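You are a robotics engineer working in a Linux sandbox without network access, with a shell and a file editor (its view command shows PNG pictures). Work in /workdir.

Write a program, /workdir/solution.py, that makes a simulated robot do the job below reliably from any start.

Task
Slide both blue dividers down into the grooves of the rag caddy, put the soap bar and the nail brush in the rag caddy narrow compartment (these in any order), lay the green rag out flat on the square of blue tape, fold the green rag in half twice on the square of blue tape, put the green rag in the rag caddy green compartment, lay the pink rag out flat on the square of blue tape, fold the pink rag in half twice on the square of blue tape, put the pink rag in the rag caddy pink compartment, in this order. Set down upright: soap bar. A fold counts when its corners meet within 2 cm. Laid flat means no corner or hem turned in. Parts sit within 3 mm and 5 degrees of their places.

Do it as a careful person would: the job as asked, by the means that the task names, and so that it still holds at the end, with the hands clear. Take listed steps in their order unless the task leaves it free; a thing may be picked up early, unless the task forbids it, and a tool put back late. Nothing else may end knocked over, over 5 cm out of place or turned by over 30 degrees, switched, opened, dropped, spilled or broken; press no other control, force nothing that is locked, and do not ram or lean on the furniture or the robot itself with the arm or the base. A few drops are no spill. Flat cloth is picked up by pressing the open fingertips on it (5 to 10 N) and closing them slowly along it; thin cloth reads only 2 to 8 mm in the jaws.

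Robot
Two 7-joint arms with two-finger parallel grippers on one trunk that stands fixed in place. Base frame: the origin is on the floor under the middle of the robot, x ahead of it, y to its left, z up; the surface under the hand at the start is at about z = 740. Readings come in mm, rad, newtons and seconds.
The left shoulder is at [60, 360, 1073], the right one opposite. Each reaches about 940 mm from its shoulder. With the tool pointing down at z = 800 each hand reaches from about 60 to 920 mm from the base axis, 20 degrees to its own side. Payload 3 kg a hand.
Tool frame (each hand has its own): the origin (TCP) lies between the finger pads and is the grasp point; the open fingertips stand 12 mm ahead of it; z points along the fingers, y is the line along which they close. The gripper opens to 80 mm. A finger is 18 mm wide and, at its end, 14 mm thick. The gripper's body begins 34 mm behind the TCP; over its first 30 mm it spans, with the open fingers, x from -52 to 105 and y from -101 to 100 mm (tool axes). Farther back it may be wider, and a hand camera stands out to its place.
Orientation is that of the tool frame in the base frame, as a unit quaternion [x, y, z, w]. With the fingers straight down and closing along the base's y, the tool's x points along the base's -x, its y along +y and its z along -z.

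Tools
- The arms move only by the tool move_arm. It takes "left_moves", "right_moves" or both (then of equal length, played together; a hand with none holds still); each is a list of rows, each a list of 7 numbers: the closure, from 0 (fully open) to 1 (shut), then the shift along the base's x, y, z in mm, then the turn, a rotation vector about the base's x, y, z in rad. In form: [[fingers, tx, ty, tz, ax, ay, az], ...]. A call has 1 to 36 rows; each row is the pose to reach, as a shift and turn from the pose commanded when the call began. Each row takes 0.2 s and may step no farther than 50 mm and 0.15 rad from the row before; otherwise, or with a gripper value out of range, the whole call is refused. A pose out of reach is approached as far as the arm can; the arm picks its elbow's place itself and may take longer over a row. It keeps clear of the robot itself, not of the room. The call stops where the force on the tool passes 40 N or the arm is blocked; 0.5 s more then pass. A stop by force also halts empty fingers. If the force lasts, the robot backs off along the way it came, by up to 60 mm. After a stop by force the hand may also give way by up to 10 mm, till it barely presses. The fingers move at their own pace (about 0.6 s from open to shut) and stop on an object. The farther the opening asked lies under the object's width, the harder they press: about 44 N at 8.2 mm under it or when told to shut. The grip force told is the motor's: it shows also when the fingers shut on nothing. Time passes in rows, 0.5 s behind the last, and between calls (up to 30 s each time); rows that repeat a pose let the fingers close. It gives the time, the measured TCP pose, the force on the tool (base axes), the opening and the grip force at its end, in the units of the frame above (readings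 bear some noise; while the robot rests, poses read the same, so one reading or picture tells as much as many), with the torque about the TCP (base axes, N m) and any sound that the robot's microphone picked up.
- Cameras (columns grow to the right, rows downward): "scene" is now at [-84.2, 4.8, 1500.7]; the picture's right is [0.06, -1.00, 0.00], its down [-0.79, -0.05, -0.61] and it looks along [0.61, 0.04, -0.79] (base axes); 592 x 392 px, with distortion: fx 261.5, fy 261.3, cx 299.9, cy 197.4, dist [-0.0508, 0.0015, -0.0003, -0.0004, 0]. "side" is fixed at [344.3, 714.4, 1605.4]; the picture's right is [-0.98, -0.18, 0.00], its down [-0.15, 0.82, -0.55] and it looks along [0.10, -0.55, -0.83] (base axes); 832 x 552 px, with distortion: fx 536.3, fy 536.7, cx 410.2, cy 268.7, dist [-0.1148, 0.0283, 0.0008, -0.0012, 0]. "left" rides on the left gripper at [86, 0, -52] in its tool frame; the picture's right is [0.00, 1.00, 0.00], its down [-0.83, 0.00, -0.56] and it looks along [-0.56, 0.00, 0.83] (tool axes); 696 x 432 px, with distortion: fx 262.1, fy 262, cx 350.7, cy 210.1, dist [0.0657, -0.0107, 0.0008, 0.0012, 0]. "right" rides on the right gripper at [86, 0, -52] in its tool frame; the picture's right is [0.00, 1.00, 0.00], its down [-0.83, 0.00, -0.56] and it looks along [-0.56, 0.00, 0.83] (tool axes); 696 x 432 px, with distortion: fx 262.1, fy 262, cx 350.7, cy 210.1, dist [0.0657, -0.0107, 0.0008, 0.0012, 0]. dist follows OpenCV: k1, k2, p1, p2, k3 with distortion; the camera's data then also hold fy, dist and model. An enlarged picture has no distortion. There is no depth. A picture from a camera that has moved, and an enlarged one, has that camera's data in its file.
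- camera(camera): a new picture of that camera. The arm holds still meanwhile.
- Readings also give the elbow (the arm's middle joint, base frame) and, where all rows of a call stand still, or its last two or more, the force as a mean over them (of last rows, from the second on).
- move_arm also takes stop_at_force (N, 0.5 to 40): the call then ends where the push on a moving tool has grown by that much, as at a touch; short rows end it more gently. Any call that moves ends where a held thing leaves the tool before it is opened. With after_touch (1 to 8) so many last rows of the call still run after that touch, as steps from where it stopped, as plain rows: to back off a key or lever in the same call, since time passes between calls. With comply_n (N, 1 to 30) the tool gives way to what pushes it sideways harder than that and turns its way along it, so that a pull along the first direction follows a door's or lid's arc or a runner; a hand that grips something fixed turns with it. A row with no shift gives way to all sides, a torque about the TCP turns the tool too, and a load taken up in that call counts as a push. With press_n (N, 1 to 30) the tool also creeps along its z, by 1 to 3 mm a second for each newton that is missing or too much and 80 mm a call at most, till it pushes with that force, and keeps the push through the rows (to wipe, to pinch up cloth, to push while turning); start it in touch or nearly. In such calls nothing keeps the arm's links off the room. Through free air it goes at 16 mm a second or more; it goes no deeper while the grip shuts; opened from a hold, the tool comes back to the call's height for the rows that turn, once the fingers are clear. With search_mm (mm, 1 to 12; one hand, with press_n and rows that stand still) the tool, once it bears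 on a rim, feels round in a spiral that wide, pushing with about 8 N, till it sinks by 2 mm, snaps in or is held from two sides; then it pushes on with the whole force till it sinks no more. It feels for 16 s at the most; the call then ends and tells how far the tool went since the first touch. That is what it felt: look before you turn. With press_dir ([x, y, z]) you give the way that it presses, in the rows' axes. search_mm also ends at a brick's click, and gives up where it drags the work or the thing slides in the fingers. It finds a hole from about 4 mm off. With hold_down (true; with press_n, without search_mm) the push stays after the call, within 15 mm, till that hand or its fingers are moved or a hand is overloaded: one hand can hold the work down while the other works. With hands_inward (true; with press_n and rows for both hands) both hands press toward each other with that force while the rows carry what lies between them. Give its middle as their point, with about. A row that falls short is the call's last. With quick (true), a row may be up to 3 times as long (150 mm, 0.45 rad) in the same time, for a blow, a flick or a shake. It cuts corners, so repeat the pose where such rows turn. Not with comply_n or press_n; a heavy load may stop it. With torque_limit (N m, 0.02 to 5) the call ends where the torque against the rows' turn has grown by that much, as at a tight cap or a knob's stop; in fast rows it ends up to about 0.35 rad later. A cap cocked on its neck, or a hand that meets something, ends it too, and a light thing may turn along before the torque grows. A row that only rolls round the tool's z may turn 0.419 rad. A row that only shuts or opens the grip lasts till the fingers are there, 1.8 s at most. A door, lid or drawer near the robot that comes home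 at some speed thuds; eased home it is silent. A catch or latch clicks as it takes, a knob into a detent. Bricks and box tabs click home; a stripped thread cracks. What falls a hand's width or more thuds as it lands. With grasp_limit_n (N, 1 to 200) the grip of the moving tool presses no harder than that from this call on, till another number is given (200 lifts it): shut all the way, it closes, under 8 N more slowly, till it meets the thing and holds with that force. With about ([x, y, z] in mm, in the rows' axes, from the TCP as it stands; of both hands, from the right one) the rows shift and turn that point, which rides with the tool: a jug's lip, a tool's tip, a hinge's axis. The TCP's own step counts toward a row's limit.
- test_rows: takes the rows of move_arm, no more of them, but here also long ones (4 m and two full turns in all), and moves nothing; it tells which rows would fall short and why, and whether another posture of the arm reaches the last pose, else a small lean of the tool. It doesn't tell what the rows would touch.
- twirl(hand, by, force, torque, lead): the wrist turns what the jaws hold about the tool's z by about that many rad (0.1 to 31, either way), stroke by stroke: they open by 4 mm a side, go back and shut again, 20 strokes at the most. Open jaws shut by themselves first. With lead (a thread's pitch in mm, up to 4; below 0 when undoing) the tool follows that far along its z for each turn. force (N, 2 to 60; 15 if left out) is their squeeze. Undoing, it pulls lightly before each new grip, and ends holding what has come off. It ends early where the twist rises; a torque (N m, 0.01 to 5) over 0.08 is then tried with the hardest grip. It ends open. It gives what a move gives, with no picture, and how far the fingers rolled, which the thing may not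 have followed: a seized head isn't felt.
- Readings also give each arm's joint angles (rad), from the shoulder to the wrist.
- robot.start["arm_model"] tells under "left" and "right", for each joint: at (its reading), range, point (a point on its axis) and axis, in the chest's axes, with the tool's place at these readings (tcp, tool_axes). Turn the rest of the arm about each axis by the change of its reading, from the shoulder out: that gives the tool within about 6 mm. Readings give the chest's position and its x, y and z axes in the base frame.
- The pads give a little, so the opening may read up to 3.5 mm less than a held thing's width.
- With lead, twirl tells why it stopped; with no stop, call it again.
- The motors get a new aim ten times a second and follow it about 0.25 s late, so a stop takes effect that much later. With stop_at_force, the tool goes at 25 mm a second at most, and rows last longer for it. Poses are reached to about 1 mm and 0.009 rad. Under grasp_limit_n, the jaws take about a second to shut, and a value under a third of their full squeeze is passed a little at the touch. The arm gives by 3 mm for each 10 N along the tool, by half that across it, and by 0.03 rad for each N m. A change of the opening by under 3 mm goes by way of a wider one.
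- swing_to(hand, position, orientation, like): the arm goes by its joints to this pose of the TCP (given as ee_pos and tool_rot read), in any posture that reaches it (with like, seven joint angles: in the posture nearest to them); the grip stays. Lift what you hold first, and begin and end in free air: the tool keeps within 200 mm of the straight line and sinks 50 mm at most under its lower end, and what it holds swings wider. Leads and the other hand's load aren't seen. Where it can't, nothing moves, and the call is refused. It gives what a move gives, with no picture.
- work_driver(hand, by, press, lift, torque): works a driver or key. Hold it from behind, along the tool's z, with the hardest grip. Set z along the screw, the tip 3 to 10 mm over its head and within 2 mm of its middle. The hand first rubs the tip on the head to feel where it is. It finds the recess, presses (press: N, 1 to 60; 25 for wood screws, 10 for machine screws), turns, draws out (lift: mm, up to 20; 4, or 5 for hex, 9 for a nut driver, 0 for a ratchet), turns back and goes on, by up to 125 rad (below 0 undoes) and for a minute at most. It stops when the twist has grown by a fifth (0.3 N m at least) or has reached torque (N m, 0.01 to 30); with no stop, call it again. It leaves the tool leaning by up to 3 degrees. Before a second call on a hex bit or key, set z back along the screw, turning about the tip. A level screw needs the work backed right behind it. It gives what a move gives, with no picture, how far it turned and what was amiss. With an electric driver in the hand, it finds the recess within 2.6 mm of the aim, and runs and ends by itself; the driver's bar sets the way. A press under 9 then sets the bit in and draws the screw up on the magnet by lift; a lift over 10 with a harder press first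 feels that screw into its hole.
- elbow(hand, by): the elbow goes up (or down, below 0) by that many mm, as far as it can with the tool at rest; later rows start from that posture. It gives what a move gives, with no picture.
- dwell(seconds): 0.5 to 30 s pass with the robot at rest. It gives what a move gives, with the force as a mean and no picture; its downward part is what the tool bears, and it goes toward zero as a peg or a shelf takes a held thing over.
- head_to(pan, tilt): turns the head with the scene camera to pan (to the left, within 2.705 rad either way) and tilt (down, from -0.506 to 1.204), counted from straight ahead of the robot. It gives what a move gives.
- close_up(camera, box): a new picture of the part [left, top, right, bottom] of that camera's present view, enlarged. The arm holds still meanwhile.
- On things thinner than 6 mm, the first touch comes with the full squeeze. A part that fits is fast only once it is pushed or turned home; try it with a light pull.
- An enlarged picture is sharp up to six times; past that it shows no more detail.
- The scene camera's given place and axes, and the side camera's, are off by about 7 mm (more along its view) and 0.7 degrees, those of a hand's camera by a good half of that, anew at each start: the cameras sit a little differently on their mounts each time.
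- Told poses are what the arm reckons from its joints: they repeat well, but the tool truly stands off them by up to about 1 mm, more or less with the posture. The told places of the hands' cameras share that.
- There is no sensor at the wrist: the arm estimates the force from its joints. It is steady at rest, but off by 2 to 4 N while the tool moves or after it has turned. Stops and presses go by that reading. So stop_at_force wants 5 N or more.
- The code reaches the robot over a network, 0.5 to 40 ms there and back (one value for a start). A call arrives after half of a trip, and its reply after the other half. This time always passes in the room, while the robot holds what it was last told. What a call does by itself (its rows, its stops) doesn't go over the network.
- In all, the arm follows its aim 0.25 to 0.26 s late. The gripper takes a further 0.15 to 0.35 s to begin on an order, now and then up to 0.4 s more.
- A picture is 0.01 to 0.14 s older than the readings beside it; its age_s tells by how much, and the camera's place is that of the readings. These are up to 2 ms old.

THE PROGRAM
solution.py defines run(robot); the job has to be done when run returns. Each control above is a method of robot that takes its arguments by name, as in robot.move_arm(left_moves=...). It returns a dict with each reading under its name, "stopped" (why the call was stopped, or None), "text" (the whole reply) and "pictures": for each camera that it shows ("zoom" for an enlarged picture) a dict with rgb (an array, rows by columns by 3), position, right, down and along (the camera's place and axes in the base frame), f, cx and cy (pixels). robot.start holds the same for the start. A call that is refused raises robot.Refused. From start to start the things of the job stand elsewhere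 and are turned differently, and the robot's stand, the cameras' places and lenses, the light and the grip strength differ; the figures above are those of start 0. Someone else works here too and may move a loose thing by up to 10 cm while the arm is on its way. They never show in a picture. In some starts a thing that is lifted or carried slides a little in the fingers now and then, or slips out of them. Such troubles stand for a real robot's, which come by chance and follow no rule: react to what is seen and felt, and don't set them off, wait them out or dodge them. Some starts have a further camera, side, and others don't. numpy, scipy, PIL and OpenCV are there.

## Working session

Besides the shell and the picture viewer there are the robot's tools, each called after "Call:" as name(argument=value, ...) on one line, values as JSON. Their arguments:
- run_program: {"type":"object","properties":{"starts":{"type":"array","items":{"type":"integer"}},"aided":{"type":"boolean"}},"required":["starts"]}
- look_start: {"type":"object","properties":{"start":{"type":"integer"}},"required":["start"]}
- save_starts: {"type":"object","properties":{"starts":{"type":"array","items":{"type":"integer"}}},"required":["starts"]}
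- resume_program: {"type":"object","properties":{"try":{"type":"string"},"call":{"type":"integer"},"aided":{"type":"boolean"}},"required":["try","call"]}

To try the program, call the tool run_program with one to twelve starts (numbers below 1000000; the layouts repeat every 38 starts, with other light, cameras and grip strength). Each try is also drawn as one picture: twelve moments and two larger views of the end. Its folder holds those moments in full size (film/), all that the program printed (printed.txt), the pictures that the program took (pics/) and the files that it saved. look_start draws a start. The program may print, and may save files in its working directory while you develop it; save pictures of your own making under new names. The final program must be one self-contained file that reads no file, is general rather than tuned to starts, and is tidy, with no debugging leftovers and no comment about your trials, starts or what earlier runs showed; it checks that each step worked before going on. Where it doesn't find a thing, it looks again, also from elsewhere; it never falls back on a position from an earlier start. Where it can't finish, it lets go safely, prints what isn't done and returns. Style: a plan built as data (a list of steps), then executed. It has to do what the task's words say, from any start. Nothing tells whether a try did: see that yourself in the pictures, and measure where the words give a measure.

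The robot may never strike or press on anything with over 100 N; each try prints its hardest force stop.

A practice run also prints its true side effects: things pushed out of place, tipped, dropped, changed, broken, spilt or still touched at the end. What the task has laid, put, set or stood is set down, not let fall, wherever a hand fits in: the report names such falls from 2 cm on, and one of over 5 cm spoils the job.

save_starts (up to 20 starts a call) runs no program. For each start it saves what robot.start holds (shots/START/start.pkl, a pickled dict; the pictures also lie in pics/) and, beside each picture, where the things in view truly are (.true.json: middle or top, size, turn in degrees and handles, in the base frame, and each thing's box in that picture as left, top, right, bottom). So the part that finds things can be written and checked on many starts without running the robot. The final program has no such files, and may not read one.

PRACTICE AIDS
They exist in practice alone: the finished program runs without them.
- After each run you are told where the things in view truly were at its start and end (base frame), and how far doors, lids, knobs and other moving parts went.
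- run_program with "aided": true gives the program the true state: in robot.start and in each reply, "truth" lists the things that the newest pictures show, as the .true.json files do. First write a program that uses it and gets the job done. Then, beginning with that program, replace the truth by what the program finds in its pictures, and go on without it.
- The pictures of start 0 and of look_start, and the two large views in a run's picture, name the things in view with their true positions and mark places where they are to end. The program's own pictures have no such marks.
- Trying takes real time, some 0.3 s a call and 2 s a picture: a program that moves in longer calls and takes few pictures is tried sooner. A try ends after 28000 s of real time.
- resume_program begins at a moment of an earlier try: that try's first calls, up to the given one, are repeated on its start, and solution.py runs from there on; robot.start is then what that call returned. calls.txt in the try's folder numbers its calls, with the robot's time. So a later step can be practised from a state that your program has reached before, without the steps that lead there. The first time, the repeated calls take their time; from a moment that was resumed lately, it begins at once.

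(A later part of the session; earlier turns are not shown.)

```bash
cd /workdir/dev; cat p3_fit.py p4_cal.py p5_slide.py
```

```text
# ---------------------------------------------------------------- fitting known shapes to pictures

ON_TABLE, IN_JAWS, FREE = (0, 1, 5), (0, 1, 2, 4, 5), (0, 1, 2, 3, 4, 5)
Fit = collections.namedtuple("Fit", "frame doubt support")


def step_from(colour, to=None):
    """Approves of an edge that has the colour on its inner side and another one on its outer side."""
    if to:
        return lambda inner, outer: has_colour(inner, colour) & has_colour(outer, to)
    return lambda inner, outer: has_colour(inner, colour) & ~has_colour(outer, colour)


def line_marks(start, end, outward, trim, spacing):
    """Marks along an edge, each a row of its point, the edge's direction and the outward direction."""
    along = unit(end - start)
    steps = np.arange(trim, norm(end - start) - trim + 0.1, spacing)
    return np.array([[start + s * along, along, outward] for s in steps]).reshape(-1, 3, 3)


def outline_marks(corners, z, trim, spacing, facing=1.0):
    return np.concatenate([line_marks(at(a, z), at(b, z), at(-facing * left_of(unit(b - a)), 0), trim, spacing)
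                           for a, b in zip(corners, np.roll(corners, -1, axis=0))])


def box_marks(half, eye, spacing, centre=(0.0, 0.0, 0.0)):
    """Marks along the outline that a box shows to a camera at eye."""
    eye, axes, marks = eye - centre, np.eye(3), [np.zeros((0, 3, 3))]
    for k, (a, b) in itertools.product(range(3), itertools.product((-1, 1), repeat=2)):
        i, j = (k + 1) % 3, (k + 2) % 3
        if (a * eye[i] > half[i]) != (b * eye[j] > half[j]):
            middle = a * half[i] * axes[i] + b * half[j] * axes[j]
            outward = unit(np.cross(axes[k], middle - eye))
            marks.append(line_marks(centre + middle - half[k] * axes[k], centre + middle + half[k] * axes[k],
                                    outward * np.sign(outward @ middle), min(2.5, 0.6 * half[k]),
                                    min(spacing, 0.2 * half[k])))
    return np.concatenate(marks)


def unhidden(marks, eye, boxes):
    """The marks that none of the boxes, each a half size and a centre, hides from the eye."""
    for half, centre in boxes:
        marks = marks[meets_box(eye - centre, marks[:, 0] - eye, half + 2) > 1]
    return marks


def find_edges(view, marks, placed, span, accept):
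    """Looks across each mark for a step in colour. Gives rows of own point, pixel and the edge's normal."""
    points = carried(placed, marks[:, 0])
    shown = view.inside(view.project(points), 2) & ((points - view.place) @ view.axes[2] > 20)
    marks, points = marks[shown], points[shown]
    if not len(marks):
        return np.zeros((0, 7))
    pixels = view.project(points)
    along, across = (view.project(points + marks[:, k] @ placed[:3, :3].T) - pixels for k in (1, 2))
    along /= np.maximum(np.linalg.norm(along, axis=1, keepdims=True), 1e-9)
    normal = along[:, ::-1] * (1, -1)
    scale = np.sum(normal * across, axis=1, keepdims=True)
    normal *= np.sign(scale)
    side = 3.0
    reach = np.clip(np.abs(scale) * span, 1.0, 90.0)
    offsets = np.arange(-np.ceil(reach.max() + side), np.ceil(reach.max() + side) + 0.1, 0.5)
    track = pixels[:, None] + offsets[None, :, None] * normal[:, None]
    profile = sum(view.sample(track + k * along[:, None]) for k in (-1.5, -0.5, 0.5, 1.5)) / 4
    slope = np.linalg.norm(ndimage.gaussian_filter1d(np.sqrt(profile + 4), 1.6, axis=1, order=1), axis=2)
    tint, shift = view.tint(profile), int(2 * side)
    good = accept(np.roll(tint, shift, axis=1), np.roll(tint, -shift, axis=1))
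    good &= (np.abs(offsets) <= reach) & view.inside(track, 4)
    good &= (slope >= np.roll(slope, 1, axis=1)) & (slope > np.roll(slope, -1, axis=1))
    rows = np.nonzero(good.any(axis=1))[0]
    best = np.argmax(slope * good, axis=1)[rows]
    before, peak, after = (slope[rows, best + k] for k in (-1, 0, 1))
    offset = offsets[best] + 0.25 * (before - after) / np.minimum(before - 2 * peak + after, -1e-6)
    return np.c_[marks[rows, 0], pixels[rows] + offset[:, None] * normal[rows], normal[rows]]


def sight(view, model, placed, span):
    """Where the view shows the edges of a model, which gives its marks and their tests for a camera's own place."""
    eye = carried(np.linalg.inv(placed), view.place)
    return np.concatenate([find_edges(view, marks, placed, span, accept) for marks, accept in model(eye)])


def misses(view, sighting, placed):
    return np.sum((view.project(carried(placed, sighting[:, :3])) - sighting[:, 3:5]) * sighting[:, 5:], axis=1)


def nudged(placed, freedom, amounts):
    """The frame moved along (0 to 2) and about (3 to 5) its own axes; a turn of 1 is a hundredth of a rad."""
    twist = np.zeros(6)
    twist[list(freedom)] = amounts
    return placed @ frame(twist[:3], turn(twist[3:] / 100))


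def fit_model(views, model, placed, freedom, spans):
    """Moves the frame till the model's edges lie on those in the views.

    The fit's doubt is in mm; its support counts the marks that lie on their edges against those that do not."""
    for span in spans:
        sightings = [sight(view, model, placed, span) for view in views]

        def residuals(amounts):
            moved = nudged(placed, freedom, amounts)
            return np.concatenate([misses(v, s, moved) for v, s in zip(views, sightings)] + [amounts / 30])

        fit = optimize.least_squares(residuals, np.zeros(len(freedom)), loss="soft_l1", f_scale=0.7, max_nfev=25)
        placed = nudged(placed, freedom, fit.x)
    close = np.abs(fit.fun) < 1.5
    close[-len(freedom):] = True
    radius = max((np.linalg.norm(s[:, :3], axis=1).max() for s in sightings if len(s)), default=1.0)
    slopes = fit.jac[close] * np.where(np.array(freedom) < 3, 1.0, 100 / radius)
    firmness = np.linalg.eigvalsh(slopes.T @ slopes)[0]
    _G['fit'] = (int(close.sum()), len(close), round(float(np.median(np.abs(fit.fun))), 2))  #D
    doubt = 4.0 / math.sqrt(max(firmness, 1e-4)) if close.sum() >= 30 else math.inf
    return Fit(placed, doubt, float(np.sum(1 - np.minimum(np.abs(fit.fun), 3) / 1.5)))


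def match_pose(view, layers, yaws, low, high, step=5.0):
    """The pose at which templates fit best, and how well; layers holds (colour, height, weights by own place)."""
    tops = {z: TopView(view, low, high, TABLE + z, step) for z in {layer[1] for layer in layers}}
    maps = [tops[z].mask(colour).astype(np.float32) for colour, z, _ in layers]
    offsets = np.arange(-int(250 / step), int(250 / step) + 1) * step
    grid = np.stack(np.meshgrid(offsets, offsets, indexing="ij"), -1)
    best = (-np.inf, None)
    for yaw in yaws:
        own = to_own(vec(0, 0, yaw), grid)
        weights = [template(own).astype(np.float32) for _, _, template in layers]
        score = sum(cv2.filter2D(m, -1, w, borderType=cv2.BORDER_CONSTANT) for m, w in zip(maps, weights))
        score /= sum(w.clip(0).sum() for w in weights)
        cell = np.unravel_index(np.argmax(score), score.shape)
        if score[cell] > best[0]:
            best = (float(score[cell]), np.r_[low + np.array(cell) * step, yaw])
    return best


# ---------------------------------------------------------------- the things, in their own frames

TAPE_OUTER, TAPE_INNER = 175.0, 157.0
TAPE_MARKS = np.r_[outline_marks(rectangle(TAPE_OUTER, TAPE_OUTER), 0.2, 28, 7),
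                   outline_marks(rectangle(TAPE_INNER, TAPE_INNER), 0.2, 10, 7, facing=-1)]
TAPE_LAYERS = [("blue", 0, lambda own: in_box(own, TAPE_OUTER, TAPE_OUTER) & ~in_box(own, TAPE_INNER, TAPE_INNER))]

FLOOR, RIM = 6.0, 40.0
CADDY_OUTER, CADDY_INNER = (90.0, 200.0), (83.0, 193.0)
MATS = {"green": -109.9, "pink": 63.5}
GROOVES = (-23.2, 150.2)
NARROW = 173.2
MAT_MARKS = {colour: outline_marks(rectangle(80, 80, (0, y)), FLOOR + 0.3, 5, 4) for colour, y in MATS.items()}
CADDY_LAYERS = [("green", FLOOR, lambda own: in_box(own, 80, 80, (0, MATS["green"]))),
                ("pink", FLOOR, lambda own: in_box(own, 80, 80, (0, MATS["pink"]))),
                ("brown", RIM, lambda own: in_box(own, *CADDY_OUTER) & ~in_box(own, 75, 175, (0, -10)))]

PLATE = vec(160, 40, 3)
POSTS, POST_TOP = (-15.0, -115.0), 20.0
DIVIDER, SOAP, BRUSH = vec(86.5, 3, 23), vec(13, 26, 18), vec(13, 32, 18)
RACKS = ((-65.0, -22.25), (-65.0, 22.25))
SOAP_STAND, BRUSH_STAND = (68.0, 0.0), (132.0, 0.0)
BARE_BOARD_LAYERS = [("dark", FLOOR, lambda own: 2.0 * in_box(own, 160, 40) - in_box(own, 180, 60))]
FULL_BOARD_LAYERS = [("dark", 20, lambda own: 1.5 * in_box(own, 160, 45) - 0.5 * in_box(own, 190, 90)),
                     ("yellow", 30, lambda own: 5.0 * in_box(own, 16, 28, SOAP_STAND))]


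def tape_model(eye):
    return [(TAPE_MARKS, step_from("blue", "wood"))]


def darker_wood(inner, outer):
    return has_colour(inner, "wood") & has_colour(outer, "wood") & (outer[..., 2] > inner[..., 2] + 0.2)


def caddy_model(eye):
    """The edges of the mats, or of the rim where it hides them, and the mouth of a groove right under the camera."""
    model = []
    for side, y in itertools.product((-1, 1), GROOVES):
        if norm(eye[:2] - (85 * side, y)) < 30 and eye[2] < RIM + 110:
            marks = outline_marks(rectangle(2, 3.5, (85 * side, y)), RIM, 1.0, 0.15)
            model.append((marks[np.abs(marks[:, 2, 1]) > 0.5], darker_wood))
    for colour, marks in MAT_MARKS.items():
        marks = marks.copy()
        at_rim = marks[:, 0] + (eye - marks[:, 0]) * (RIM - FLOOR) / max(eye[2] - FLOOR, 1.0)
        beyond = np.abs(at_rim[:, :2]) > CADDY_INNER
        behind_wall = np.any(beyond & (at_rim[:, :2] * marks[:, 2, :2] > 0), axis=1)
        marks[behind_wall, 0] = np.clip(at_rim, at(np.negative(CADDY_INNER), RIM), at(CADDY_INNER, RIM))[behind_wall]
        model.append((marks[beyond.sum(axis=1) == behind_wall], step_from(colour, "wood")))
    return model


def board_model(eye):
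    def on_table_or_tape(inner, outer):
        return darker_wood(inner, outer) | step_from("wood", "blue")(inner, outer)

    return [(box_marks(PLATE, eye, 4.0, vec(0, 0, PLATE[2])), on_table_or_tape)]


def box_model(half, colour):
    return lambda eye: [(box_marks(half, eye, 3.0), step_from(colour))]


def calibrate(rig, views, model, pose, spans):
    """Finds a flat model's pose together with how each camera truly sits on its mount. None if they do not fit."""
    cameras = sorted({view.camera for view in views})
    spread = np.concatenate([np.repeat([0.012, 7.0] if c == "scene" else [0.007, 4.0], 3) for c in cameras])
    known = np.concatenate([rig.fix[c] for c in cameras])
    guess, sightings = np.r_[pose, known], []

    def edge_misses(x):
        for view in views:
            view.correct(x[3:].reshape(-1, 6)[cameras.index(view.camera)])
        return np.concatenate([np.zeros(0)] + [misses(v, s, frame_of(x[:3])) for v, s in zip(views, sightings)])

    for span in spans:
        edge_misses(guess)
        sightings = [sight(view, model, frame_of(guess[:3]), span) for view in views]
        if sum(map(len, sightings)) < 40 * len(views):
            return None
        for _ in range(4):
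            sizes = np.abs(edge_misses(guess))
            weights = 1 / np.hypot(1, sizes / max(0.6, 1.5 * np.median(sizes)))
            guess = optimize.least_squares(lambda x: np.r_[weights * edge_misses(x), (x[3:] - known) / spread], guess,
                                           x_scale=np.r_[1, 1, 0.005, spread / 4], max_nfev=6).x
    miss = np.median(np.abs(edge_misses(guess)))
    log('calib', guess[:2], round(math.degrees(guess[2]), 2), 'n', [len(s) for s in sightings], 'med', miss.round(3), *[(c[0], np.degrees(f[:3]).round(2).tolist(), f[3:].round(1).tolist()) for c, f in zip(cameras, guess[3:].reshape(-1, 6))])  #D
    if miss > 0.6 or np.abs(guess[3:] / spread).max() > 4.5:
        return None
    rig.fix.update(zip(cameras, guess[3:].reshape(-1, 6)))
    return guess[:3]


# ---------------------------------------------------------------- what is known of the table


class Part:
    """A box-shaped part. The jaws close along its own y at the own place grip, from an opening of gap."""

    def __init__(self, name, half, colour, stand, grip, gap):
        self.name, self.half, self.colour, self.stand, self.grip, self.gap = name, half, colour, stand, grip, gap
        self.last_seen = None

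    def standing(self, pose, own, yaw=0.0):
        """Its frame when it stands at an own place of the caddy or the board, end for end if that suits the wrist."""
        xy = to_world(pose, vec(*own))
        return frame_of(np.r_[xy, easy_yaw("left", xy, pose[2] + yaw)], TABLE + FLOOR + self.half[2])


class Loose:
    """The caddy or the board, with the parts that stand on it and show above the height lip.

    A handle is (own place, own heading of the hand, height, open gap, width). The load gives each part's own box."""

    def __init__(self, name, half, bare_model, layers, lip, handles):
        self.name, self.half, self.bare_model, self.layers = name, half, bare_model, layers
        self.lip, self.handles = lip, handles
        self.load = {}
        self.pose = None
        self.home = None

    def add(self, part, own, crosswise=False):
        self.load[part] = (part.half[[1, 0, 2]] if crosswise else part.half, at(own, FLOOR + part.half[2]))

    def footprint(self, pose=None):
        return to_world(self.pose if pose is None else pose, rectangle(*self.half))

    def spot(self, own):
        return to_world(self.pose, vec(*own))

    def model(self, eye):
        model = [(unhidden(marks, eye, self.load.values()), accept) for marks, accept in self.bare_model(eye)]
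        for part, (half, centre) in self.load.items():
            if part.half is not BRUSH:
                others = [box for other, box in self.load.items() if other is not part]
                marks = unhidden(box_marks(half - 0.4, eye, 3.5, centre), eye, others)
                model.append((marks[marks[:, 0, 2] > self.lip], step_from(part.colour)))
        return model


class Job:
    def __init__(self, robot):
        self.rig = Rig(robot)
        self.square = None
        self.caddy = Loose("rag caddy", CADDY_OUTER, caddy_model, CADDY_LAYERS, RIM + 2,
                           [((x, y), QUARTER, RIM + 1, 26, 7) for y in (20, -110) for x in (-86.5, 86.5)])
        self.board = Loose("divider board", PLATE[:2], board_model, FULL_BOARD_LAYERS, POST_TOP,
                           [((x, 0), 0.0, POST_TOP + 2, 80, 66) for x in POSTS])
        self.dividers = [Part("divider", DIVIDER, "blue", rack, vec(-16, 0, 10), 26.0) for rack in RACKS]
        self.soap = Part("soap bar", SOAP, "yellow", SOAP_STAND, vec(0, 0, 8), 80.0)
        self.brush = Part("nail brush", BRUSH, "bristly", BRUSH_STAND, vec(0, 0, 8), 80.0)
        for part in self.dividers + [self.soap, self.brush]:
            self.board.add(part, part.stand)
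        self.rags = {}
        self.chance = np.random.default_rng(0)

    def bench(self):
        """Opposite corners of the part of the table that is searched and used."""
        return self.square[:2] + (-205, -490), self.square[:2] + (545, 830)

    def station(self):
        """Where on the square a rag is laid: off its middle, away from the right shoulder and the other rag."""
        return self.square[:2] + (np.clip(450 - self.square[0], 0, 22), 14)

    def work_area(self):
        """The part of the table that the rags and the hands sweep while a rag is flattened and folded."""
        low, high = self.square[:2] + (-200, -190), vec(725, self.square[1] + 245)
        return rectangle(*(high - low) / 2, (low + high) / 2)


def find_square(job):
    """Finds the tape, and learns from it how the cameras sit."""
    rig = job.rig
    for pan in (None, 0.0, 0.3, -0.3):
        if pan is not None:
            rig.park()
            rig.call("head_to", pan=pan, tilt=0.9)
            rig.look("scene")
        score, rough = match_pose(rig.wide["scene"], TAPE_LAYERS, np.radians(np.arange(-44, 46, 2)),
                                  vec(100, -600), vec(1000, 600), 4.0)
        if score < 0.25:
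            continue
        views = []
        for ahead, aside, above, yaw in ((-110, 150, 280, 0.3), (0, 170, 260, 1.57), (130, 170, 220, 2.6)):
            rig.move({h: [Aim((max(rough[0] + ahead, 430), rough[1] + SIGN[h] * aside, TABLE + above),
                              yaw=-SIGN[h] * yaw, gap=80)] for h in HANDS}, rest=1)
            views += [rig.look(hand) for hand in HANDS]
        rig.park()
        views.append(rig.overview(rough[:2] - 200, rough[:2] + 200))
        job.square = calibrate(rig, views, tape_model, rough, (34.0, 10.0, 3.0))
        if job.square is not None:
            return
    raise Trouble("the square of tape is not in sight")


def survey(job, *things):
    """Finds things anywhere on the table with the scene camera, turning the head if need be."""
    rig = job.rig
    rig.park()
    low, high = job.bench()
    for pan in (None, 0.45, -0.25, 0.06):
        if pan is not None:
            rig.call("head_to", pan=pan, tilt=0.9)
            rig.look("scene")
        wide = rig.overview(low + (60, 100), high - (60, 150))
        lost = []
        for thing in things:
            score, pose = match_pose(wide, thing.layers, np.radians(np.arange(0, 360, 4)), low, high)
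            if thing.layers is BARE_BOARD_LAYERS:
                pose[2] = thing.pose[2] + wrap(pose[2] - thing.pose[2], math.pi)
            close = rig.overview(pose[:2] - 200, pose[:2] + 200)
            fit = fit_model([close], thing.model, frame_of(pose), ON_TABLE, (22, 8, 4))
            dbg_pose(f'survey score {score:.2f} doubt {fit.doubt:.2f}', thing.name, pose_of(fit.frame), pose)  #D
            if score > 0.45:
                thing.pose = pose_of(fit.frame) if fit.doubt < 3 else pose
            else:
                lost.append(thing)
        things = lost
        if not things:
            return
    raise Trouble(f"the {things[0].name} is not in sight")


def recheck(job, thing, view):
    """Takes a thing's pose from a hand's picture. False if it is not about where it was."""
    fit = fit_model([view], thing.model, frame_of(thing.pose), ON_TABLE, (14, 5, 2))
    dbg_pose(f'recheck doubt {fit.doubt:.2f}', thing.name, pose_of(fit.frame))  #D
    if fit.doubt > 2.5:
        return False
    thing.pose = pose_of(fit.frame)
    return True


def inspect(job, thing, hand):
    """Looks down on a thing from across its length. False if it is not about where it was."""
    xy = within_reach(hand, thing.pose)
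    across = thing.pose[2] + (QUARTER if thing is job.board else 0.0)
    yaws = [easy_yaw(hand, xy, across + k * math.pi, 2 * math.pi) for k in (0, 1)]
    yaw = max(yaws, key=lambda a: heading(a) @ (thing.pose[:2] - xy) + 15 * wrist_room(hand, xy, a)
              - 1000 * (wrist_room(hand, xy, a) < 0.3))
    job.rig.travel(hand, within_reach(hand, xy - 15 * heading(yaw)), TABLE + 170, yaw, gap=80)
    return recheck(job, thing, job.rig.look(hand))


def locate(job, thing, hand):
    for _ in range(3):
        if inspect(job, thing, hand):
            return
        survey(job, thing)
    raise Trouble(f"the {thing.name} cannot be made out")


# ---------------------------------------------------------------- sliding the caddy and the board


def poses_between(start, goal, step):
    count = math.ceil((norm(goal[:2] - start[:2]) + 200 * abs(goal[2] - start[2])) / step)
    return np.linspace(start, goal, max(count, 1) + 1)


def obstacles(job, thing):
    other = job.board if thing is job.caddy else job.caddy
    return [other.footprint()] + list(job.rags.values())


def find_hold(job, thing, start, goal, far):
    """A hand, a handle and the hand's first yaw with which the thing slides straight from start to goal."""
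    poses = poses_between(start, goal, 25.0)
    others = obstacles(job, thing)
    for other in others:
        least = min(10.0, *(clearance(thing.footprint(p), other) - 1 for p in (start, goal)))
        if any(clearance(thing.footprint(p), other) < least for p in poses):
            return None
    holds = []
    for hand, (rank, handle) in itertools.product(HANDS, enumerate(thing.handles)):
        own, across, _, gap, _ = handle
        spots = [to_world(p, vec(*own)) for p in poses]
        if not all(reaches(hand, xy, 315, far) for xy in spots):
            continue
        fingers = to_world(vec(*own, across), rectangle(12, gap / 2 + 16))
        if any(clearance(to_world(p, fingers), others[0]) < 0 for p in poses):
            continue
        yaw = easy_yaw(hand, (spots[0] + spots[-1]) / 2, (start[2] + goal[2]) / 2 + across) - (goal[2] - start[2]) / 2
        if all(wrist_room(hand, xy, yaw + p[2] - start[2]) > 0.3 for xy, p in zip(spots, poses)):
            holds.append((max(reach_of(hand, xy) for xy in spots) + 40 * rank, hand, handle, yaw))
    return min(holds, key=lambda hold: hold[0])[1:] if holds else None


def plan_slide(job, thing, near, suits):
    """The first leg of a way, of one or two legs, to the pose nearest to near that suits."""
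    far = 850.0 if thing.layers is FULL_BOARD_LAYERS else STRETCHED
    low, high = job.bench()

    def poses_round(centre, step, turns):
        shifts = np.arange(-420, 421, step)
        offsets = np.array(list(itertools.product(shifts, shifts, turns)))
        cost = np.hypot(offsets[:, 0], offsets[:, 1]) + 160 * np.abs(offsets[:, 2])
        for pose in centre + offsets[np.argsort(cost)]:
            if any(reaches(hand, to_world(pose, vec(*handle[0])), 315, STRETCHED)
                   for hand in HANDS for handle in thing.handles):
                yield pose

    def is_free(pose):
        corners = thing.footprint(pose)
        room = 3.0 if thing.home is not None and norm(pose[:2] - thing.home[:2]) < 35 else 18.0
        return (corners > low).all() and (corners < high).all() and all(
            clearance(corners, other) > room for other in obstacles(job, thing))

    centre = np.r_[near[:2], thing.pose[2] + wrap(near[2] - thing.pose[2])]
    fine = (centre + vec(x, y, 0) for x, y in sorted(itertools.product(range(-28, 29, 7), repeat=2), key=norm))
    poses = itertools.chain(fine, poses_round(centre, 20, np.arange(-6, 7) * 0.26))
    goals = list(itertools.islice((pose for pose in poses if suits(pose) and is_free(pose)), 150))
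    for goal in goals:
        hold = find_hold(job, thing, thing.pose, goal, far)
        if hold:
            return goal, hold
    for via in itertools.islice(filter(is_free, poses_round(thing.pose, 60, np.arange(-2, 3) * 0.5)), 150):
        hold = find_hold(job, thing, thing.pose, via, far)
        if hold and any(find_hold(job, thing, via, goal, STRETCHED) for goal in goals[::12]):
            return via, hold
    return None


def slide(job, thing, goal, hold):
    """Takes the thing by a handle and slides it along the table, unless it has been moved meanwhile."""
    rig = job.rig
    hand, (own, _, level, gap, width), yaw = hold
    planned = thing.pose
    rig.park(OTHER[hand])
    locate(job, thing, hand)
    if norm(thing.footprint() - thing.footprint(planned)) > 40:
        return
    yaw += wrap(thing.pose[2] - planned[2])
    grip = thing.spot(own)
    leaning = lean(hand, grip, yaw) if reach_of(hand, grip) > STRETCHED else {"pitch": 0.0, "roll": 0.0}
    z = TABLE + level + 12 * abs(leaning["roll"])
    above = at(grip, z) - 55 * attitude(yaw, **leaning)[:, 2]
    rig.travel(hand, above, above[2], yaw, **leaning, gap=gap)
    blocked = rig.go(hand, Aim(at(grip, z), pace=12), stop_at_force=12)
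    if not blocked:
        rig.go(hand, Aim(gap=0))
        say(rig, 'slide grip', hand)  #D
    if not blocked and abs(rig.width(hand) - width) < 5 + width / 6:
        start = thing.pose
        if thing.home is None:
            thing.home = start
        goal = np.r_[goal[:2], start[2] + wrap(goal[2] - start[2])]
        rig.go(hand, *[Aim(at(to_world(p, vec(*own)), z + 0.3), yaw + p[2] - start[2])
                       for p in poses_between(start, goal, 9.0)[1:]], stop_at_force=25)
        say(rig, 'slid', hand)  #D
        angle = start[2] + rig.state(hand)[3] - yaw
        thing.pose = np.r_[rig.place(hand)[:2] - to_world(vec(0, 0, angle), vec(*own)), angle]
    rig.go(hand, Aim(gap=gap))
    rig.go(hand, Aim(rig.place(hand) - 60 * rig.tool(hand)[:3, 2], pace=25))
    locate(job, thing, hand)


def shift(job, thing, near, suits):
    """Slides a thing till its pose suits; suits takes a pose and the margin to keep."""
    for _ in range(6):
        if suits(thing.pose, 0.0):
            return
        leg = plan_slide(job, thing, near(), lambda pose: suits(pose, 8.0))
        log('plan', thing.name, thing.pose, leg)  #D
        if leg is None:
            break
        slide(job, thing, *leg)
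    if not suits(thing.pose, 0.0):
        raise Trouble(f"the {thing.name} could not be slid where it is needed")


def place_caddy(job):
    """Puts the caddy beside the work area with all its compartments in the left hand's reach."""
    spots = np.array([(x, y) for x in (-55, 55) for y in (MATS["green"], MATS["pink"], NARROW)])

    def suits(pose, margin):
        return clearance(job.caddy.footprint(pose), job.work_area()) >= margin and all(
            reaches("left", xy, NEAREST - 10 + margin, FARTHEST - margin) for xy in to_world(pose, spots))

    shift(job, job.caddy, lambda: job.caddy.pose, suits)


def fetch_board(job):
    """Brings all that stands on the board into the left hand's reach."""
    spots = np.array([part.stand for part in job.board.load])

    def suits(pose, margin):
        return clearance(job.board.footprint(pose), job.caddy.footprint()) >= 22 + margin and all(
            reaches("left", xy, NEAREST + margin, FARTHEST - margin) for xy in to_world(pose, spots))

    shift(job, job.board, lambda: job.board.pose, suits)


def clear_board(job):
    """Slides the empty board out of the work area, as near to where it belongs as may be."""
    board = job.board
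    board.layers = BARE_BOARD_LAYERS
    shift(job, board, lambda: board.pose if board.home is None else board.home,
          lambda pose, margin: clearance(board.footprint(pose), job.work_area()) >= margin)


def put_back(job):
    """Returns the board and the caddy to where they stood."""
    moved = [thing for thing in (job.board, job.caddy) if thing.home is not None]
    survey(job, job.board, job.caddy)
    for attempt, thing in enumerate(moved + moved):
        def suits(pose, margin):
            return norm(pose[:2] - thing.home[:2]) <= 38 - margin and abs(wrap(pose[2] - thing.home[2])) < 0.3

        try:
            shift(job, thing, lambda: thing.home, suits)
        except Trouble:
            if attempt >= len(moved):
                raise
```

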